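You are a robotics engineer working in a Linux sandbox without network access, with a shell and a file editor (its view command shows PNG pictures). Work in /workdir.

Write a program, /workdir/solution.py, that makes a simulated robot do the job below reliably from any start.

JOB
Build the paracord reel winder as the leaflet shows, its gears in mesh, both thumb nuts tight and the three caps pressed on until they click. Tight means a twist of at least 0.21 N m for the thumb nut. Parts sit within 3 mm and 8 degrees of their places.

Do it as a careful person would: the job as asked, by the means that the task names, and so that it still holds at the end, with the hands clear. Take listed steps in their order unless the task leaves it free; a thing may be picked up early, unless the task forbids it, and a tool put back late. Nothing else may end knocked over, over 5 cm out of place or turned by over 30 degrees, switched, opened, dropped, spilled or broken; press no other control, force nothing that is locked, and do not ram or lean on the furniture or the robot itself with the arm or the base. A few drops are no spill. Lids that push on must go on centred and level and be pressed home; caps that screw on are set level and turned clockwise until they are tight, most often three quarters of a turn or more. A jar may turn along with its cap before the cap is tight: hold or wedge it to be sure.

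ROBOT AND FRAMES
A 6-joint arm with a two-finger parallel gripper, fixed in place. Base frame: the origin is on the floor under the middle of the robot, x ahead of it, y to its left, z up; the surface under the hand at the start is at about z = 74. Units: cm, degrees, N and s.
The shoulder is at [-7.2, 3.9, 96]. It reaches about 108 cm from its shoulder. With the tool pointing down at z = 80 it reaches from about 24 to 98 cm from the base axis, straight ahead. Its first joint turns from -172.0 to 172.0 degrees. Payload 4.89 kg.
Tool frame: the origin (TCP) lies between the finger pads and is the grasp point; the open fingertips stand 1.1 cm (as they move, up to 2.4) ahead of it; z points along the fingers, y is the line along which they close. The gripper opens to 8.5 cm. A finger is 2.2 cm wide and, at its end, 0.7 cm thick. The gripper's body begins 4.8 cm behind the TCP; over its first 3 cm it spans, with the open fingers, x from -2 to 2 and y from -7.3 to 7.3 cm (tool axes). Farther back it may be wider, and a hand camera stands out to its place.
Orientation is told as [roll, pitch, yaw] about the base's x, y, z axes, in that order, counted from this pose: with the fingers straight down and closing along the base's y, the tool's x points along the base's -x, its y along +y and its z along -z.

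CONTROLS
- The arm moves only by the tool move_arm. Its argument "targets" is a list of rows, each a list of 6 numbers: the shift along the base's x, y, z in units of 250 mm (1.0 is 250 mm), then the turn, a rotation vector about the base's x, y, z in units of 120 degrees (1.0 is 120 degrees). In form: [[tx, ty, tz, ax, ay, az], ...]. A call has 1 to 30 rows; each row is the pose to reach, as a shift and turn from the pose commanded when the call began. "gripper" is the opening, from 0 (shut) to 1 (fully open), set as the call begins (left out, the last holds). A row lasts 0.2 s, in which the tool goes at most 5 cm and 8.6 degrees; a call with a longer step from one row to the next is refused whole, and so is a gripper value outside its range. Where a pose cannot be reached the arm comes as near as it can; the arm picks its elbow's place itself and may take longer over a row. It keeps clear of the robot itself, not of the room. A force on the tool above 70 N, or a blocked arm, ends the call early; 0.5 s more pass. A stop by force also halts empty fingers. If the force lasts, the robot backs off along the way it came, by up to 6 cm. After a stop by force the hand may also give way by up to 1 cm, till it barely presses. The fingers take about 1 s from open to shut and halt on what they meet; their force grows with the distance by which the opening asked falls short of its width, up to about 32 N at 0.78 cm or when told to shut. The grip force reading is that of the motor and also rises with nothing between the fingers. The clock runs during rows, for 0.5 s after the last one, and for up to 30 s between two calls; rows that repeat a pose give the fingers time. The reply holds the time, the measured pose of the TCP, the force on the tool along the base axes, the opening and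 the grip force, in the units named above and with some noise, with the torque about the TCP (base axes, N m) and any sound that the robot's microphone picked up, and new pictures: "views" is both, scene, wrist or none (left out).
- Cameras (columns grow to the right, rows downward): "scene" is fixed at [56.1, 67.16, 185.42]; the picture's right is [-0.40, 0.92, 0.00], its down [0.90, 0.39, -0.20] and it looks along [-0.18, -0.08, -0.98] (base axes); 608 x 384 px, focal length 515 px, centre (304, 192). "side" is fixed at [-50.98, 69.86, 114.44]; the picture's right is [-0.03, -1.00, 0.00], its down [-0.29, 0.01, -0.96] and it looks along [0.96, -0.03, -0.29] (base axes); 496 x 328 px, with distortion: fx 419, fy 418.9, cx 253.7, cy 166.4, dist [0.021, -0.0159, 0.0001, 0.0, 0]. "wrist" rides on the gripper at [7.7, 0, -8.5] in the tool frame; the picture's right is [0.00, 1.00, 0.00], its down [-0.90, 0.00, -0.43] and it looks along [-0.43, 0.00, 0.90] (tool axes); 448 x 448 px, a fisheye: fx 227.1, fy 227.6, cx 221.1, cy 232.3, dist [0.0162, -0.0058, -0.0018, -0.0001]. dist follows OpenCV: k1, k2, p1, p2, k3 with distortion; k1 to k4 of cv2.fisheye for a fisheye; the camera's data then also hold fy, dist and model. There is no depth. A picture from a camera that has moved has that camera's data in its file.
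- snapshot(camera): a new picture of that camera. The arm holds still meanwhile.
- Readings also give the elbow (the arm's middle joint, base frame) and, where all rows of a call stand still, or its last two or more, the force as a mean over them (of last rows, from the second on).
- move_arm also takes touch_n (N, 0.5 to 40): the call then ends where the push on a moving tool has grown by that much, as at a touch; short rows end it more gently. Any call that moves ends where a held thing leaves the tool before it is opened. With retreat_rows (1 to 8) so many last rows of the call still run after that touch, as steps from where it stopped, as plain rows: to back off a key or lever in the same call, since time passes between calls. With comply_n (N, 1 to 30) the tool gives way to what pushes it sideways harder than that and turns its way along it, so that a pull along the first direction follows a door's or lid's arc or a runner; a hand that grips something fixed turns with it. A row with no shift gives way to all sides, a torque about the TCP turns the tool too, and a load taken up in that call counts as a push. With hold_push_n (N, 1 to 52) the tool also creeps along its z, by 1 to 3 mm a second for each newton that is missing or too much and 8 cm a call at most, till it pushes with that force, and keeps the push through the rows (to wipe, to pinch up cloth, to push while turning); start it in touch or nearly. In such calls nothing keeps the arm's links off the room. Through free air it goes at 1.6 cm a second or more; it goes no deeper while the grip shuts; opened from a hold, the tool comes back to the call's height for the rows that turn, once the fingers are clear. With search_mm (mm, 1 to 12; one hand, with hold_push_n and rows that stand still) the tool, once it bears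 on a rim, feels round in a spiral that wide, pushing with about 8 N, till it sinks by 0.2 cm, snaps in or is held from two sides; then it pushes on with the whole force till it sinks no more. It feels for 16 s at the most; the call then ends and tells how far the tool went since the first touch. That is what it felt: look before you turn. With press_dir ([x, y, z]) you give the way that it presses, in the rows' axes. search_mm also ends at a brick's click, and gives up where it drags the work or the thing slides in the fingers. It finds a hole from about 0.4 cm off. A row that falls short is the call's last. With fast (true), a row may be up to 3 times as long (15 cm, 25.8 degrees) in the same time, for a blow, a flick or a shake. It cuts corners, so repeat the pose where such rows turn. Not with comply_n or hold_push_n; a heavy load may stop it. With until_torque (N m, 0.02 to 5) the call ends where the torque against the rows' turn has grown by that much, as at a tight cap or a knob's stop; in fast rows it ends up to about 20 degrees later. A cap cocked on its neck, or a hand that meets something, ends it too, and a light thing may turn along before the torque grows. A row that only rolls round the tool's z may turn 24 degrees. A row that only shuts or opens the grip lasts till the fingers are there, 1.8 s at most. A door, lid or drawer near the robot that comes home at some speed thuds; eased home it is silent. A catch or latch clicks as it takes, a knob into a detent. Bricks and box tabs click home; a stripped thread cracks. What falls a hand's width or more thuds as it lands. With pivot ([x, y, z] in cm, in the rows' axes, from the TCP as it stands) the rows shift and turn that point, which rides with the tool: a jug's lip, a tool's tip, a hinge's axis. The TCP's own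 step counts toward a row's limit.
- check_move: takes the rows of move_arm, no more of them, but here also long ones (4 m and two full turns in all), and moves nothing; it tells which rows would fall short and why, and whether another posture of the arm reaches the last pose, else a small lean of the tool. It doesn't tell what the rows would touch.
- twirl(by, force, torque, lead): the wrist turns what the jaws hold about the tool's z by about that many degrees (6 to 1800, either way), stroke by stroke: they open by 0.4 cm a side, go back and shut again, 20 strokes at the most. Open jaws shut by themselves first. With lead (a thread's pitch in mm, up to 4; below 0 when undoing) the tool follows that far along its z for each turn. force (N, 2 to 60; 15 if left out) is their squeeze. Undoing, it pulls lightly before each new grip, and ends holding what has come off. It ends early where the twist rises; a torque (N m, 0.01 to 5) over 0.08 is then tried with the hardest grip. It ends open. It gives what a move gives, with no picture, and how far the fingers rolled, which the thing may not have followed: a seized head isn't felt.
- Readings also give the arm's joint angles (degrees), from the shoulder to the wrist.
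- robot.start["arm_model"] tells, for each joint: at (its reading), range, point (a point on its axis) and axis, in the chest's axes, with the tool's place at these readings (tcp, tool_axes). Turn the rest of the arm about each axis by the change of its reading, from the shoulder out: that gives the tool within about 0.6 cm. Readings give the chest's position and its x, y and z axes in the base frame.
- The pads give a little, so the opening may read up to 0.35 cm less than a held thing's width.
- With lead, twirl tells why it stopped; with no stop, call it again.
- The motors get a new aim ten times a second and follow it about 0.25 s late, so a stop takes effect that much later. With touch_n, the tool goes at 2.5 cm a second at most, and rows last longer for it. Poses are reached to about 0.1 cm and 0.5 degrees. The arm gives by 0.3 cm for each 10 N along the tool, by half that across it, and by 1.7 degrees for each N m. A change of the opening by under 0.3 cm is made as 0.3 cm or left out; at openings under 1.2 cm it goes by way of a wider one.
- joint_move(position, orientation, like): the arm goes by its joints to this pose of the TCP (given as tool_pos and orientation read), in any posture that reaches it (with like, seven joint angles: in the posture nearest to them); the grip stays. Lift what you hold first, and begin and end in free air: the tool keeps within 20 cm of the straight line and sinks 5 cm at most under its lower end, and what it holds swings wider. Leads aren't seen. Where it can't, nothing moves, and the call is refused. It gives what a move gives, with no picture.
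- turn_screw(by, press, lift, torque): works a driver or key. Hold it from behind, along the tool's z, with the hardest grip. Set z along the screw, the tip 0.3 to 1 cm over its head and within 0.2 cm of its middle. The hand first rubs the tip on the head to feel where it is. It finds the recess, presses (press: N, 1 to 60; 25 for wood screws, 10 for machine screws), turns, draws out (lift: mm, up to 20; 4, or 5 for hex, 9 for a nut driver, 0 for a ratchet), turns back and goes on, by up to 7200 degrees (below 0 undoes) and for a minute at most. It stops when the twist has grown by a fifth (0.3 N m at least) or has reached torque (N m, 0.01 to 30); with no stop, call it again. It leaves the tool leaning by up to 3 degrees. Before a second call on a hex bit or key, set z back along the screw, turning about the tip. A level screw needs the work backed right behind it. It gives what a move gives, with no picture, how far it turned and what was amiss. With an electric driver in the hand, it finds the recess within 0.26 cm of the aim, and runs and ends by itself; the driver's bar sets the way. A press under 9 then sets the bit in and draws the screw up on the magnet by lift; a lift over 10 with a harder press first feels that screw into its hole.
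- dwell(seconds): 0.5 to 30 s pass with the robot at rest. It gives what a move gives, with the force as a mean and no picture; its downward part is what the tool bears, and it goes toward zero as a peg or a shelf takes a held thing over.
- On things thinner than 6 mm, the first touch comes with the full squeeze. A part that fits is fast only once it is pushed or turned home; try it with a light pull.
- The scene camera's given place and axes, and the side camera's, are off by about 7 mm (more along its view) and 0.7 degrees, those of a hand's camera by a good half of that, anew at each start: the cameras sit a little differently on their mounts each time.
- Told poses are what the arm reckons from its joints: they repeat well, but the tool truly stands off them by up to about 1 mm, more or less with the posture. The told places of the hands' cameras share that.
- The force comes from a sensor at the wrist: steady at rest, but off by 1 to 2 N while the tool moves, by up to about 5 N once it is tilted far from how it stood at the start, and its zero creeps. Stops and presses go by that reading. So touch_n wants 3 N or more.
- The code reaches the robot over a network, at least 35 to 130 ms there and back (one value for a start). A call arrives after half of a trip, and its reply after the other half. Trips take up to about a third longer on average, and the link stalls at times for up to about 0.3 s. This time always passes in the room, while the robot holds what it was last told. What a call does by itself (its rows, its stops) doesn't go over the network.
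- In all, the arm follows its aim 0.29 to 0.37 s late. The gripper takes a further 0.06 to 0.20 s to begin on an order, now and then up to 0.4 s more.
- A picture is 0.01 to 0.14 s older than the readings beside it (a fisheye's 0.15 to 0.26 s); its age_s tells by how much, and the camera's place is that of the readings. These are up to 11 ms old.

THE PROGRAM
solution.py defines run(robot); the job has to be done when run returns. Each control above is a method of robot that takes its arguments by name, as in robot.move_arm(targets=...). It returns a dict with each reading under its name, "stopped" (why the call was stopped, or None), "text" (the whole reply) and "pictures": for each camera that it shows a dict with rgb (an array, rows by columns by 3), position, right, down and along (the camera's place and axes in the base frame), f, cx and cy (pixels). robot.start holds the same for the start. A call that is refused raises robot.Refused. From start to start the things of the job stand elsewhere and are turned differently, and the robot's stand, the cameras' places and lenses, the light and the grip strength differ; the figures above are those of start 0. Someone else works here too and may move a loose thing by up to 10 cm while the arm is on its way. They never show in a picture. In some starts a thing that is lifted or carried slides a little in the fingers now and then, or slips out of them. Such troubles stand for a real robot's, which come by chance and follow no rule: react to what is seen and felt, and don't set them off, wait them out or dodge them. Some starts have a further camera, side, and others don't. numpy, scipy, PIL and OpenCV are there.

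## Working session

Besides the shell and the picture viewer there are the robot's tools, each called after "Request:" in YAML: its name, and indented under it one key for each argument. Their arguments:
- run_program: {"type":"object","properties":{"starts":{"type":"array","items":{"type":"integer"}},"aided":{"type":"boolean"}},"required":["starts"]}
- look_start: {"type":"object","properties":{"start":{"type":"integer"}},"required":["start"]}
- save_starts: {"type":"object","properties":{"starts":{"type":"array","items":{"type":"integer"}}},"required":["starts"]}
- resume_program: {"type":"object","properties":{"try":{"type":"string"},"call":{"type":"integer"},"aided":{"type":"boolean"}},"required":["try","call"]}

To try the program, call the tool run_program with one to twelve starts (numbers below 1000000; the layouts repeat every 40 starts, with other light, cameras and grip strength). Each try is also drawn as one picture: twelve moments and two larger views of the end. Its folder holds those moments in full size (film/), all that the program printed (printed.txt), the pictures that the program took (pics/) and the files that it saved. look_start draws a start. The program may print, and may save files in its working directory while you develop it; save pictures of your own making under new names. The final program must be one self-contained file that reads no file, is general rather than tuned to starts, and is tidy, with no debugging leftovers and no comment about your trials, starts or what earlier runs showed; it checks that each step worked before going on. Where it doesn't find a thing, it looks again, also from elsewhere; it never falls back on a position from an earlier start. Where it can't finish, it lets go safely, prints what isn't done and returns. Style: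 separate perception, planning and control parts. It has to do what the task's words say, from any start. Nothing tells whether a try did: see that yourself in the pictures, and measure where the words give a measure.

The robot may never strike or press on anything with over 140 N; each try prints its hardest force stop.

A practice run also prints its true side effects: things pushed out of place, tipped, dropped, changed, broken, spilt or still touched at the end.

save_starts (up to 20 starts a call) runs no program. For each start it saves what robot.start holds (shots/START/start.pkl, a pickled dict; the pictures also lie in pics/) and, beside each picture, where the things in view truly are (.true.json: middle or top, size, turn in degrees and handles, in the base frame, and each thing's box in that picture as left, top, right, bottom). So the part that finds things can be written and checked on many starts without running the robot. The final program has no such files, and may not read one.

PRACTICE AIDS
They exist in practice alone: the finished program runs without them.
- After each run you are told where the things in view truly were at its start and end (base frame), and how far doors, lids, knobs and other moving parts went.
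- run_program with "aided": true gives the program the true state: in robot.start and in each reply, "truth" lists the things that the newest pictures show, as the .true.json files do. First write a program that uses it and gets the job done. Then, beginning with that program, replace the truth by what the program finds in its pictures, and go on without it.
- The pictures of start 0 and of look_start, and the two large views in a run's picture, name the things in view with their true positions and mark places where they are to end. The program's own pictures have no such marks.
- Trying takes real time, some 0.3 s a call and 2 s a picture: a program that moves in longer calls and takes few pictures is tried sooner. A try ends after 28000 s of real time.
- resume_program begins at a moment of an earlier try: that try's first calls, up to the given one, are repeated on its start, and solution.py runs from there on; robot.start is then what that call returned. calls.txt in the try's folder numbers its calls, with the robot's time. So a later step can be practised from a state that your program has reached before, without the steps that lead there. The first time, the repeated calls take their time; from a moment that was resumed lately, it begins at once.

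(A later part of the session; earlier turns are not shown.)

View /workdir/tmp/m.png

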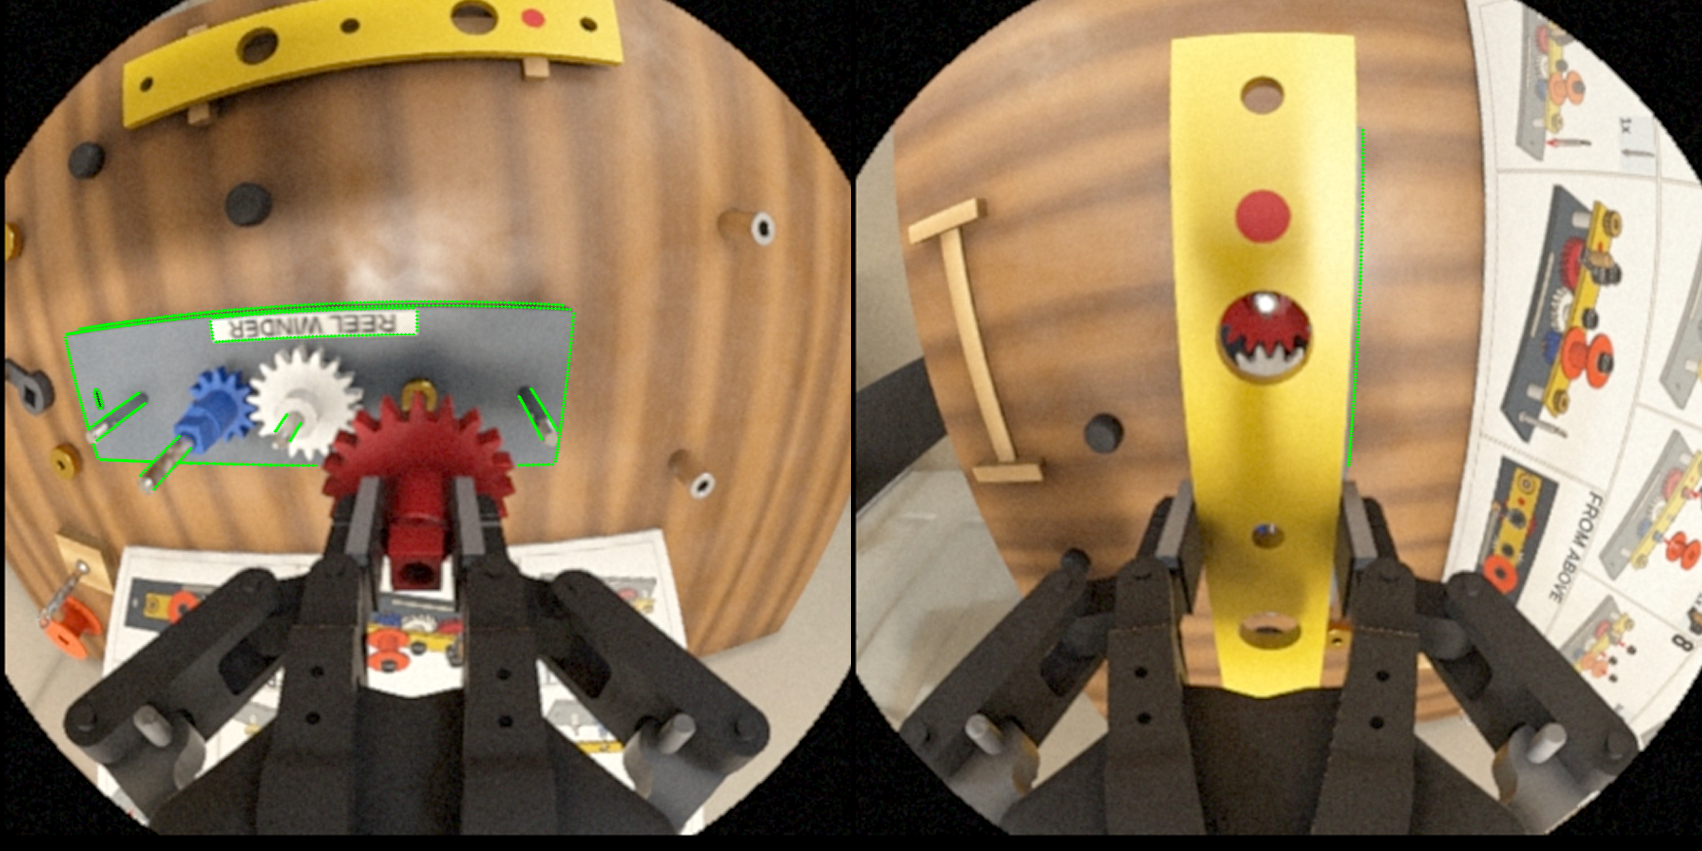

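```bash
cd /workdir && ls && wc -l src/*.py dev/*.py && cat src/00_head.py src/10_geometry.py src/15_gripper.py
```

```text
build.sh
dev
pics
runs
shots
solution.py
src
start0
tmp
    15 src/00_head.py
    85 src/10_geometry.py
    53 src/15_gripper.py
   258 src/20_camera.py
   167 src/25_kit.py
   136 src/30_site.py
   235 src/35_parts.py
   174 src/50_planning.py
   126 src/55_grasps.py
   123 src/60_control.py
   255 src/70_job.py
    22 dev/armlib.py
    51 dev/ba.py
    32 dev/col.py
    57 dev/dbg.py
    45 dev/dims.py
    44 dev/dims2.py
    30 dev/dims3.py
    21 dev/ex1.py
    30 dev/ex10.py
    32 dev/ex11.py
    32 dev/ex2.py
    23 dev/ex3.py
    25 dev/ex4.py
    17 dev/ex5.py
    27 dev/ex6.py
     7 dev/ex7.py
    11 dev/ex8.py
    14 dev/ex9.py
    28 dev/exlib.py
    21 dev/exlib2.py
    38 dev/feas.py
    49 dev/geo.py
    56 dev/lib.py
    20 dev/meas.py
  2359 total
"""Builds the paracord reel winder as its leaflet shows.

Perception finds the table, the leaflet, the base and the loose parts by fitting their edges and
colours to the pictures.  Planning picks grasps and paths that the arm reaches without touching
anything.  Control moves the arm and feels each part home.  The job ties them together.
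"""

import functools
import itertools
import math
from dataclasses import dataclass

import cv2
import numpy as np
from scipy.spatial.transform import Rotation
# ----------------------------------------------------------------------------------------------
# Geometry helpers.  Lengths are in cm, angles in degrees, poses are 4x4 matrices.
# ----------------------------------------------------------------------------------------------

UP = np.array([0.0, 0.0, 1.0])
TOOL_DOWN = np.diag([-1.0, 1.0, -1.0])


def rotation(vector):
    return Rotation.from_rotvec(vector, degrees=True).as_matrix()


def rotation_vector(matrix):
    return Rotation.from_matrix(matrix).as_rotvec(degrees=True)


def pose(position=(0, 0, 0), axes=None):
    result = np.eye(4)
    result[:3, 3] = position
    if axes is not None:
        result[:3, :3] = axes
    return result


def upright(x, y, z, yaw=0.0):
    return pose((x, y, z), rotation((0, 0, yaw)))


def tool_axes(yaw, lean=0.0):
    """Fingers down, pointing `lean` degrees towards the heading `yaw`; the camera is behind."""
    return rotation((0, 0, yaw)) @ rotation((0, -lean, 0)) @ TOOL_DOWN


def inverse(frame):
    return pose(-frame[:3, 3] @ frame[:3, :3], frame[:3, :3].T)


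def carry(frame, points):
    return np.asarray(points, float) @ frame[:3, :3].T + frame[:3, 3]


def shifted(frame, shift):
    return pose(frame[:3, 3] + shift, frame[:3, :3])


def turned(frame, vector, about=None):
    about = frame[:3, 3] if about is None else np.asarray(about, float)
    turn = rotation(vector)
    return pose(about + turn @ (frame[:3, 3] - about), turn @ frame[:3, :3])


def slide(frame, values):
    """The frame moved over the table by (x, y, yaw)."""
    return turned(shifted(frame, (values[0], values[1], 0.0)), (0.0, 0.0, values[2]))


def yaw_of(frame):
    """Heading of a frame, read from its y axis (which a lean of the tool leaves level)."""
    return math.degrees(math.atan2(-frame[0, 1], frame[1, 1]))


def lean_of(tool):
    """The lean of a tool pose, as tool_axes counts it."""
    return math.degrees(math.atan2(tool[:3, 2] @ heading(yaw_of(tool)), -tool[2, 2]))


def tilt_of(frame):
    return math.degrees(math.acos(min(1.0, abs(frame[2, 2]))))


def heading(yaw):
    return np.array([math.cos(math.radians(yaw)), math.sin(math.radians(yaw)), 0.0])


def bearing(vector):
    return math.degrees(math.atan2(vector[1], vector[0]))


def wrap(angle, period=360.0):
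    return (angle + period / 2) % period - period / 2


def gap(a, b):
    """Distance between two points, seen from above."""
    return math.hypot(a[0] - b[0], a[1] - b[1])
# ----------------------------------------------------------------------------------------------
# The robot
# ----------------------------------------------------------------------------------------------

FULL_OPENING = 8.5
FINGER_HALF_WIDTH = 1.1
FISHEYE_RADIUS = 236
CAMERA_IN_TOOL = np.array([7.7, 0.0, -8.5])
SHOULDER = np.array([6.0, 0.0, 96.0])
UPPER_ARM, FOREARM, WRIST_ASIDE, WRIST_LINK, TOOL_LENGTH = 42.5, 39.2, 13.4, 10.0, 24.2


def finger_reach(opening):
    """How far the fingertips stand ahead of the TCP at this opening."""
    return -3.3 + math.sqrt(5.715 ** 2 - (opening / 2 - 0.6) ** 2)


def gripper_blocks(opening):
    """What the gripper hides from its camera, as blocks (low corner, high corner) in the tool frame."""
    tip, half = finger_reach(opening), opening / 2
    blocks = [((-2.0, -4.5, -7.8), (2.0, 4.5, -4.8)), ((-3.8, -4.5, -14.0), (3.8, 4.5, -7.8))]
    for inner, outer, width, back, front in ((half, half + 0.8, FINGER_HALF_WIDTH, tip - 3.8, tip),
                                             (half + 0.7, half + 1.5, 0.8, tip - 3.8, tip - 1.0),
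                                             (half / 2 + 0.45, half / 2 + 5.1, 1.9, -9.0, tip - 3.9)):
        blocks.append(((-width, inner, back), (width, outer, front)))
        blocks.append(((-width, -outer, back), (width, -inner, front)))
    return [(np.array(low), np.array(high)) for low, high in blocks]


def box_skin(low, high, spacing):
    """Points all over the surface of a box."""
    ticks = [np.linspace(a, b, 2 + int((b - a) / spacing)) for a, b in zip(low, high)]
    block = np.stack(np.meshgrid(*ticks), -1).reshape(-1, 3)
    return block[np.any((block == low) | (block == high), 1)]


@functools.cache
def gripper_points(opening):
    """Points all over the hand, with its camera and connector, in the tool frame."""
    tip, half = finger_reach(opening), opening / 2
    swing = 0.58 - math.asin((half - 0.6) / 5.715)
    knuckle, heel = (3.06 + 3.17 * math.cos(swing), -8.35 + 3.17 * math.sin(swing)), (half + 2.55, tip - 5.1)
    finger = [box_skin((-FINGER_HALF_WIDTH, half, tip - 3.8), (FINGER_HALF_WIDTH, half + 0.75, tip), 0.4),
              box_skin((-0.8, half + 0.75, tip - 4.0), (0.8, half + 1.45, tip - 1.1), 0.5)]
    for start, end, width in (((half + 1.0, tip - 4.2), heel, 1.1), (heel, knuckle, 1.4), (knuckle, (3.06, -8.35), 1.0),
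                              ((half + 0.75, tip - 4.45), (1.32, -7.75), 1.95)):
        way = np.subtract(end, start)
        bar = box_skin((-width, -0.55, -0.55), (width, np.linalg.norm(way) + 0.55, 0.55), 0.7)
        finger.append(carry(pose((0, *start), rotation((bearing(way), 0, 0))), bar))
    finger = np.vstack(finger)
    boxes = (((-2.0, -4.0, -7.8), (2.0, 4.0, -4.8)), ((-3.8, -4.2, -14.0), (3.8, 4.2, -7.8)),
             ((3.5, -2.2, -13.0), (10.5, 2.2, -7.2)), ((-6.3, -3.0, -13.0), (-3.5, 3.0, -7.7)))
    return np.vstack([finger, finger * (1, -1, 1)] + [box_skin(low, high, 0.85) for low, high in boxes])
```

```bash
cd /workdir && cat src/20_camera.py src/25_kit.py
```

```text
# ----------------------------------------------------------------------------------------------
# Perception: cameras and the fitting of edge models to pictures
# ----------------------------------------------------------------------------------------------


def sample(image, pixels):
    """Bilinear look-up of an image at an array of (column, row) places."""
    flat = np.asarray(pixels, np.float32).reshape(-1, 2)
    padded = np.zeros((-(-len(flat) // 1024) * 1024, 2), np.float32)
    padded[:len(flat)] = flat
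    values = cv2.remap(image, padded.reshape(-1, 1024, 2), None, cv2.INTER_LINEAR,
                       borderMode=cv2.BORDER_REPLICATE)
    return values.reshape(len(padded), -1)[:len(flat)].reshape(pixels.shape[:-1] + image.shape[2:])


class View:
    """One picture with its camera; for the hand camera also the tool's pose and opening.

    Colours are kept as log(red / green), log(green / blue) and log(brightness).
    """

    def __init__(self, picture, tool=None, opening=0.0, mount=np.zeros(6)):
        self.rgb = np.ascontiguousarray(picture["rgb"])
        self.tone = 100.0 * (self.rgb.astype(np.float32) / 255.0 + 0.02) ** 0.7
        red, green, blue = cv2.split(cv2.GaussianBlur(self.rgb.astype(np.float32), (0, 0), 0.8) + 4.0)
        self.colour = np.log(cv2.merge([red / green, green / blue, (red + green + blue) / 3]))
        left, _, right = np.linalg.svd([picture["right"], picture["down"], picture["along"]])
        self.told = pose(picture["position"], (left @ right).T)
        self.focal = np.array([picture["f"], picture.get("fy", picture["f"])])
        self.centre = np.array([picture["cx"], picture["cy"]])
        self.fisheye = picture.get("model") == "fisheye"
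        self.dist = np.array(picture.get("dist", np.zeros(5)), float)
        self.tool, self.opening = tool, opening
        self.slopes = self.wood = None
        self.remount(mount)

    def remount(self, mount):
        """Corrects the told place by a shift and a turn in the camera's own axes."""
        self.frame = self.told @ pose(mount[:3], rotation(mount[3:]))

    @property
    def eye(self):
        return self.frame[:3, 3]

    def _stretch(self, square):
        """The lens' radial scale at this squared angle (fisheye) or squared radius."""
        k = self.dist if self.fisheye else (*self.dist[:2], self.dist[4], 0.0)
        return 1 + square * (k[0] + square * (k[1] + square * (k[2] + square * k[3])))

    def project(self, points):
        local = (points - self.eye) @ self.frame[:3, :3]
        radius = np.maximum(np.hypot(local[..., 0], local[..., 1]), 1e-9)
        if self.fisheye:
            off_axis = np.arctan2(radius, local[..., 2])
            stretch = self._stretch(np.minimum(off_axis, 1.3) ** 2)
        else:
            off_axis = radius / np.maximum(local[..., 2], 1e-3)
            stretch = self._stretch(np.minimum(off_axis, 1.0) ** 2)
        return local[..., :2] * (off_axis * stretch / radius)[..., None] * self.focal + self.centre

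    def rays(self, pixels):
        flat = (np.asarray(pixels, float) - self.centre) / self.focal
        seen = np.maximum(np.hypot(flat[..., 0], flat[..., 1]), 1e-9)
        off_axis = seen
        for _ in range(5):
            off_axis = seen / self._stretch(off_axis ** 2)
        angle = off_axis if self.fisheye else np.arctan(off_axis)
        local = np.concatenate([flat * (np.sin(angle) / seen)[..., None], np.cos(angle)[..., None]], -1)
        return local @ self.frame[:3, :3].T

    def on_level(self, pixels, z):
        rays = self.rays(pixels)
        return self.eye + rays * ((z - self.eye[2]) / np.minimum(rays[..., 2], -1e-3))[..., None]

    def shows(self, points, screens=()):
        """Which points lie in the picture, neither behind the gripper nor behind a (shape, pose)."""
        pixels = self.project(points)
        inside = np.all((pixels > 4) & (pixels < np.array(self.rgb.shape[1::-1]) - 5), -1)
        if self.tool is not None:
            inside &= np.linalg.norm(pixels - self.centre, axis=-1) < FISHEYE_RADIUS - 4
            gripper = Shape()
            gripper.blocks = gripper_blocks(self.opening)
            screens = [(gripper, self.tool), *screens]
        for screen, place in screens:
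            back = inverse(place)
            inside[inside] = ~screen.hides(carry(back, self.eye), carry(back, points[inside]), 0.1)
        return inside

    def edge_strength(self, pixels, normals):
        """How sharply the colour changes across the given normals."""
        if self.slopes is None:
            smooth = cv2.GaussianBlur(self.tone, (0, 0), 0.7)
            self.slopes = [cv2.Sobel(smooth, cv2.CV_32F, *order, scale=1 / 8) for order in ((1, 0), (0, 1))]
        by_column, by_row = (sample(slope, pixels) for slope in self.slopes)
        nx, ny = normals[..., :1], normals[..., 1:]
        across = np.linalg.norm(by_column * nx + by_row * ny, axis=-1)
        along = np.linalg.norm(by_row * nx - by_column * ny, axis=-1)
        return np.maximum(across - along, 0.0)

    def nearest_edges(self, pixels, normals, reach):
        """Offset (px) along each normal to the best edge within reach, and that edge's strength."""
        steps = np.arange(-reach - 1.0, reach + 1.01, 0.5)
        tangents = normals[:, ::-1] * (1, -1)
        line = pixels[:, None] + steps[:, None] * normals[:, None]
        profile = sum(sample(self.tone, line + side * tangents[:, None]) for side in (-0.7, 0, 0.7)) / 3
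        slope = np.linalg.norm(profile[:, 3:] - profile[:, :-3], axis=-1) / 1.5
        places = (steps[3:] + steps[:-3]) / 2
        before, here, after = slope[:, :-2], slope[:, 1:-1], slope[:, 2:]
        peaks = (here >= before) & (here > after)
        merit = peaks * np.sqrt(here) * np.exp(-(places[1:-1] / reach) ** 2)
        pick = np.arange(len(pixels)), merit.argmax(1)
        bend = np.minimum(before[pick] - 2 * here[pick] + after[pick], -1e-6)
        offset = places[1:-1][pick[1]] + np.clip(0.25 * (before[pick] - after[pick]) / bend, -0.25, 0.25)
        return offset, here[pick] * peaks[pick]


def behind_block(eye, points, low, high):
    """Which points are hidden from the eye by an axis-parallel block."""
    enter, leave = 0.0, 1.0
    for axis in range(3):
        way = points[..., axis] - eye[axis] + 1e-9
        first, second = (low[axis] - eye[axis]) / way, (high[axis] - eye[axis]) / way
        enter, leave = np.maximum(enter, np.minimum(first, second)), np.minimum(leave, np.maximum(first, second))
    return enter < leave


def behind_drum(eye, points, x, y, radius, bottom, top):
    """Which points are hidden from the eye by an upright cylinder."""
    way, start = points - eye, eye[:2] - (x, y)
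    a = np.maximum(way[..., 0] ** 2 + way[..., 1] ** 2, 1e-12)
    b = way[..., :2] @ start
    root = b * b - a * (start @ start - radius ** 2)
    half = np.sqrt(np.maximum(root, 0.0))
    rise = np.where(np.abs(way[..., 2]) < 1e-9, 1e-9, way[..., 2])
    first, second = (bottom - eye[2]) / rise, (top - eye[2]) / rise
    enter = np.maximum(np.maximum((-b - half) / a, np.minimum(first, second)), 0.0)
    leave = np.minimum(np.minimum((-b + half) / a, np.maximum(first, second)), 1.0)
    return (root > 0) & (enter < leave)


class Shape:
    """The edges of a thing and the solids that hide them, with z = 0 at its foot."""

    def __init__(self, spacing=0.12):
        self.spacing = spacing
        self.edges = np.zeros((0, 7))    # point, tangent, weight
        self.drums, self.blocks = [], []
        self.clear = []                  # blocks that take up room but hide nothing

    def _add(self, points, tangents, weight):
        self.edges = np.vstack([self.edges, np.column_stack([points, tangents, np.full(len(points), weight)])])
        return self

    def ring(self, radius, z, x=0.0, y=0.0, weight=1.0):
        count = max(12, int(2 * math.pi * radius / self.spacing))
        angle = np.arange(count) * 2 * math.pi / count
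        cos, sin, zero = np.cos(angle), np.sin(angle), np.zeros(count)
        return self._add(np.c_[x + radius * cos, y + radius * sin, zero + z], np.c_[-sin, cos, zero], weight)

    def line(self, start, end, weight=1.0):
        way = np.subtract(end, start)
        length = np.linalg.norm(way)
        count = max(1, int(length / self.spacing))
        points = start + (np.arange(count)[:, None] + 1) / (count + 1) * way
        return self._add(points, np.tile(way / length, (count, 1)), weight)

    def frame(self, x0, x1, y0, y1, z, weight=1.0):
        corners = [(x0, y0, z), (x1, y0, z), (x1, y1, z), (x0, y1, z)]
        for index in range(4):
            self.line(corners[index - 1], corners[index], weight)
        return self

    def drum(self, radius, bottom, top, x=0.0, y=0.0, weight=1.0):
        """A solid upright cylinder; its two sides count as edges with this weight."""
        self.drums.append((x, y, radius, bottom, top, weight))
        return self

    def block(self, x0, x1, y0, y1, bottom, top):
        self.blocks.append((np.array([x0, y0, bottom]), np.array([x1, y1, top])))
        return self

    def solids(self):
        """The corners of each solid."""
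        circle = np.array([heading(angle) for angle in range(0, 360, 20)])
        drums = [np.vstack([circle * radius + (x, y, z) for z in (bottom, top)])
                 for x, y, radius, bottom, top, _ in self.drums]
        return drums + [np.array(list(itertools.product(*zip(low, high)))) for low, high in self.blocks + self.clear]

    def hides(self, eye, points, grow):
        hidden = np.zeros(points.shape[:-1], bool)
        for x, y, radius, bottom, top, _ in self.drums:
            hidden |= behind_drum(eye, points, x, y, radius + grow, bottom - grow, top + grow)
        for low, high in self.blocks:
            hidden |= behind_block(eye, points, low - grow, high + grow)
        return hidden

    def visible(self, eye):
        """The edges seen from this point of the thing's own frame."""
        sides = Shape(self.spacing)
        for x, y, radius, bottom, top, weight in self.drums:
            distance = gap(eye, (x, y))
            if weight and distance > radius + 0.25 * (eye[2] - top):
                for sign in (-1, 1):
                    angle = bearing(eye[:2] - (x, y)) + sign * math.degrees(math.acos(radius / distance))
                    foot = np.array([x, y, bottom]) + radius * heading(angle)
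                    sides.line(foot, foot + (top - bottom) * UP, weight)
        edges = np.vstack([self.edges, sides.edges])
        return edges[~self.hides(eye, edges[:, :3], -0.02)]


def edges_in_view(shape, frame, view, screens=()):
    """The shape's edges that this view shows; screens are (shape, pose) pairs that may hide them."""
    edges = shape.visible(carry(inverse(frame), view.eye))
    return edges[view.shows(carry(frame, edges[:, :3]), screens)]


def outline(edges, frame, view):
    """Pixels and unit normals of these edges in the view."""
    pixels = view.project(carry(frame, edges[:, :3]))
    along = view.project(carry(frame, edges[:, :3] + 0.01 * edges[:, 3:6])) - pixels
    along /= np.maximum(np.linalg.norm(along, axis=1, keepdims=True), 1e-9)
    return pixels, along[:, ::-1] * (1, -1)


def align(shape, views, place, spread, reaches=(3, 2, 1.5, 1.5), screens=()):
    """Draws a shape onto the edges in the views.

    place(values, view) gives the shape's pose (and may move the view's camera); the values start
    at zero and are expected within `spread`.  Returns them with the share of edges that were found.
    """
    spread = np.asarray(spread, float)
    values, support = np.zeros(len(spread)), 0.0
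    for reach in reaches:
        rows, misses, weights, total = [], [], [], 0.0
        for view in views:
            frame = place(values, view)
            edges = edges_in_view(shape, frame, view, screens)
            if len(edges) < 6:
                continue
            pixels, normals = outline(edges, frame, view)
            offset, strength = view.nearest_edges(pixels, normals, reach)
            moved = [view.project(carry(place(values + step, view), edges[:, :3]))
                     for step in 1e-3 * np.eye(len(values))]
            rows.append(np.einsum("kij,ij->ik", np.array(moved) - pixels, normals) * 1e3)
            misses.append(offset)
            weights.append(edges[:, 6] * np.clip((strength - 0.8) / 3.0, 0.0, 1.0))
            total += edges[:, 6].sum()
        if not rows:
            return values, 0.0
        rows, misses, weights = np.vstack(rows), np.concatenate(misses), np.concatenate(weights)
        step = np.zeros(len(values))
        for scale in (1.0, 0.6, 0.35, 0.3):
            trust = weights / (1 + ((misses - rows @ step) / (scale * reach)) ** 2)
            step = np.linalg.solve(rows.T @ (rows * trust[:, None]) + np.diag(1 / spread ** 2),
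                                   rows.T @ (misses * trust) - values / spread ** 2)
        values = values + step
        support = float(weights[np.abs(misses - rows @ step) < 0.8].sum() / total)
    return values, support
# ----------------------------------------------------------------------------------------------
# The kit: its parts and their places, as the leaflet shows them
# ----------------------------------------------------------------------------------------------

BASE_LENGTH, BASE_WIDTH, BASE_TOP = 30.5, 9.0, 1.35
PIN_X = (-12.95, -7.365, -1.585, 2.973, 9.444)
PIN_TOP = (6.8, 8.22, 6.87, 10.87, 6.8)
SLOT_X = 13.43
LABEL = (-7.29, 3.78, -4.38, -3.04)
PLATE_HALF = (12.8, 2.0)
GUIDE_EYE = (((-0.14, -0.95, 7.0), (0.14, 0.95, 8.9)),)


def base_shape():
    x, y = BASE_LENGTH / 2, BASE_WIDTH / 2
    shape = Shape(0.2).frame(-x, x, -y, y, BASE_TOP).frame(-x, x, -y, y, 0.0, 0.3).block(-x, x, -y, y, 0, BASE_TOP)
    shape.frame(*LABEL, BASE_TOP, 0.5).frame(SLOT_X - 0.23, SLOT_X + 0.23, -0.64, 0.64, BASE_TOP)
    for pin, top in zip(PIN_X, PIN_TOP):
        shape.drum(0.38, BASE_TOP, top - 0.1, pin)
    return shape


def tube_shape(radius, height):
    return Shape(0.1).ring(radius, height).ring(0.42, height).ring(radius, 0.0, weight=0.4).drum(radius, 0, height)


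def cap_shape():
    shape = Shape(0.1).ring(0.96, 1.4, weight=0.3).ring(1.18, 1.05).ring(1.18, 0.0, weight=0.5)
    return shape.drum(1.18, 0, 1.05).drum(0.96, 1.05, 1.4, weight=0)


def gear_shape(teeth, root, tip, hub, squared):
    shape = Shape().drum(tip, 0, 1.0, weight=0).drum(1.03, 1.0, hub).ring(1.03, hub)
    for index in range(teeth):
        tooth = upright(0, 0, 1.0, 360 * index / teeth)
        for side in (-1, 1):
            shape.line(*carry(tooth, [(root, 0.25 * side, 0), (tip, 0.11 * side, 0)]))
    if squared:
        return shape.frame(-0.66, 0.66, -0.66, 0.66, 4.7).ring(0.43, 4.7).block(-0.66, 0.66, -0.66, 0.66, hub, 4.7)
    return shape.ring(0.43, hub)


def plate_shape():
    x, y = PLATE_HALF
    shape = Shape(0.15).frame(-x, x, -y, y, 0.8).block(-x, x, -y, y, 0, 0.8).ring(0.555, 0.8, -8.41)
    for x, radius in ((-11.2, 0.43), (-5.6, 1.1), (0.175, 0.43), (4.74, 1.1), (11.2, 0.43)):
        shape.ring(radius, 0.8, x)
    return shape


def reel_shape():
    shape = Shape().ring(3.1, 4.1).ring(3.1, 0.3, weight=0.5).frame(-0.72, 0.72, -0.72, 0.72, 4.1, 2.0)
    return shape.drum(3.1, 3.8, 4.1, weight=0).drum(3.1, 0, 0.3, weight=0).drum(1.43, 0.3, 3.8)


def crank_shape():
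    shape = Shape().ring(1.53, 1.4).ring(1.53, 0.0, weight=0.4).drum(1.53, 0, 1.4).frame(-0.71, 0.71, -0.71, 0.71, 1.4)
    shape.drum(0.81, 0.73, 3.6, -3.78, weight=0.4).ring(0.52, 4.0, -3.78, weight=0.3).block(-4.5, -1, -0.75, 0.75, 0, 0.73)
    for y, z in itertools.product((-0.75, 0.75), (0.0, 0.73)):
        shape.line((-1.4, y, z), (-4.5, y, z))
    return shape.drum(0.55, 3.6, 4.0, -3.78, weight=0)


def guide_shape():
    shape = Shape().ring(0.79, 1.35).drum(0.79, 0.95, 1.35).drum(0.47, 1.35, 6.8)
    shape.clear += GUIDE_EYE
    for radius in (0.68, 0.95):
        eye = [(0.0, radius * x, 7.95 + radius * y) for x, y, _ in map(heading, range(0, 360, 20))]
        for index, corner in enumerate(eye):
            shape.line(eye[index - 1], corner)
    return shape


def on_holder(shape):
    """Adds the wooden block in which the cord guide stands."""
    return shape.frame(-2.8, 2.8, -2.8, 2.8, 0.95).block(-2.8, 2.8, -2.8, 2.8, -0.5, 0.95)


def on_sticks(shape):
    """Adds the wooden sticks on which the bridge plate lies."""
    return shape.block(-8.3, -6.3, -3.2, 3.2, -1.2, 0).block(6.3, 8.3, -3.2, 3.2, -1.2, 0).block(-7, 7, -1, 1, -1.2, 0)


@dataclass(eq=False)
class Kind:
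    """A kind of part."""
    name: str
    shape: Shape
    radius: float
    height: float
    face: tuple = ()           # inner radius, outer radius and height of a ring of even colour
    tint: tuple = ()           # that colour, against the table's wood
    width: float = 0.0         # where the fingers take it
    tips: tuple = ()           # heights of the fingertips over its foot, the best first
    period: int = 0            # the turn after which it looks the same; 0 if it is round
    oblong: tuple = ()         # half the length and width of its face, if that is a rectangle
    turns: tuple = (0,)        # the turns to try when looking for it
    look_alikes: tuple = (0,)  # further turns after which it looks nearly the same
    spurs: tuple = ()          # blocks that stick out from it near where the fingers take it
    rest: float = 0.0          # height of its foot while it lies ready
    lying: Shape = None        # its shape with what it lies on

    def __post_init__(self):
        self.lying = self.lying or self.shape


BRASS, STEEL, BLACK = (-0.07, 0.5, 0.05), (-0.33, -0.4, 0.55), (-0.29, -0.41, -0.5)
BASE = Kind("base", base_shape(), 15.9, max(PIN_TOP))
BUSH = Kind("bush", tube_shape(0.89, 0.87), 0.9, 0.87, (0.5, 0.8, 0.87), BRASS, 1.8, (0.2,))
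PILLAR = Kind("pillar", tube_shape(0.9, 3.4), 0.9, 3.4, (0.5, 0.8, 3.4), STEEL, 1.8, (1.0, 2.1))
NUT = Kind("thumb nut", tube_shape(1.37, 1.4), 1.4, 1.4, (0.6, 1.25, 1.4), BRASS, 2.78, (0.3,))
CAP = Kind("cap", cap_shape(), 1.2, 1.4, (0.0, 1.0, 1.4), BLACK, 2.36, (0.25,))
SMALL_GEAR = Kind("small gear", gear_shape(12, 1.5, 2.04, 3.45, True), 2.05, 4.7, (0.7, 1.5, 1.0), (-0.82, -1.23, -0.4),
                  2.07, (1.8, 2.3), period=90, turns=range(0, 30, 4), look_alikes=range(0, 90, 30))
MIDDLE_GEAR = Kind("middle gear", gear_shape(18, 2.4, 2.97, 2.4, False), 3.0, 2.4, (1.2, 2.4, 1.0), (-0.33, -0.4, 0.7),
                   2.07, (1.25,), period=20, turns=range(0, 20, 3))
LARGE_GEAR = Kind("large gear", gear_shape(20, 2.7, 3.25, 3.45, True), 3.25, 4.7, (1.2, 2.7, 1.0), (0.98, -0.4, -0.2),
                  2.07, (1.3, 2.0), period=90, turns=range(0, 18, 3), look_alikes=range(0, 90, 18))
PLATE = Kind("bridge plate", plate_shape(), 13.0, 0.8, (0.6, 1.8, 0.8), (-0.19, 0.75, 0.45),
             4.0, (-0.7, 0.0), period=360, oblong=PLATE_HALF, turns=(-2, 0, 2), look_alikes=(0, 180),
             rest=1.2, lying=on_sticks(plate_shape()))
REEL = Kind("reel", reel_shape(), 3.1, 4.1, (1.2, 2.9, 4.1), (0.6, 0.2, 0.3),
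            6.2, (1.2, 2.0), period=90, turns=range(0, 90, 9))
CRANK = Kind("crank", crank_shape(), 4.6, 4.0, (0.9, 1.4, 1.4), BLACK,
             3.08, (0.25,), period=360, turns=range(0, 360, 6),
             spurs=(((-4.6, -0.8, 0), (-1.3, 0.8, 0.8)), ((-4.6, -0.9, 0), (-2.9, 0.9, 4.0))))
GUIDE = Kind("cord guide", guide_shape(), 4.0, 8.9, (1.2, 2.7, 0.95), (-0.08, 0.05, 0.3),
             0.94, (4.6, 5.3, 5.9, 3.9, 3.2, 2.4), period=180, oblong=(2.8, 2.8), turns=(-4, 0, 4), look_alikes=(0, 90),
             spurs=GUIDE_EYE, rest=0.5, lying=on_holder(guide_shape()))


@dataclass(eq=False)
class Step:
    """A part's place on the base, and the height of its foot where it first meets pin or slot."""
    kind: Kind
    x: float
    z: float
    entry: float
    yaw: float = 0.0

    @property
    def seat(self):
        return upright(self.x, 0, self.z, self.yaw)


def on_pin(kind, pin, z, yaw=0.0):
    return Step(kind, PIN_X[pin], z, PIN_TOP[pin], yaw)


STEPS = [on_pin(BUSH, 1, 1.38), on_pin(BUSH, 2, 1.38), on_pin(BUSH, 3, 1.38),
         on_pin(SMALL_GEAR, 3, 2.28), on_pin(MIDDLE_GEAR, 2, 2.28, 10.0), on_pin(LARGE_GEAR, 1, 2.28),
         on_pin(PILLAR, 0, 1.38), on_pin(PILLAR, 4, 1.38),
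         Step(PLATE, (PIN_X[0] + PIN_X[4]) / 2, 4.8, max(PIN_TOP)),
         on_pin(NUT, 0, 5.6), on_pin(NUT, 4, 5.6),
         on_pin(REEL, 3, 5.76), on_pin(CRANK, 1, 5.76, 90.0),
         on_pin(CAP, 1, PIN_TOP[1] - 0.86), on_pin(CAP, 2, PIN_TOP[2] - 0.86), on_pin(CAP, 3, PIN_TOP[3] - 0.86),
         Step(GUIDE, SLOT_X, 0.42, BASE_TOP)]


@dataclass(eq=False)
class Part:
    kind: Kind
    frame: np.ndarray

    @property
    def position(self):
        return self.frame[:3, 3]
```

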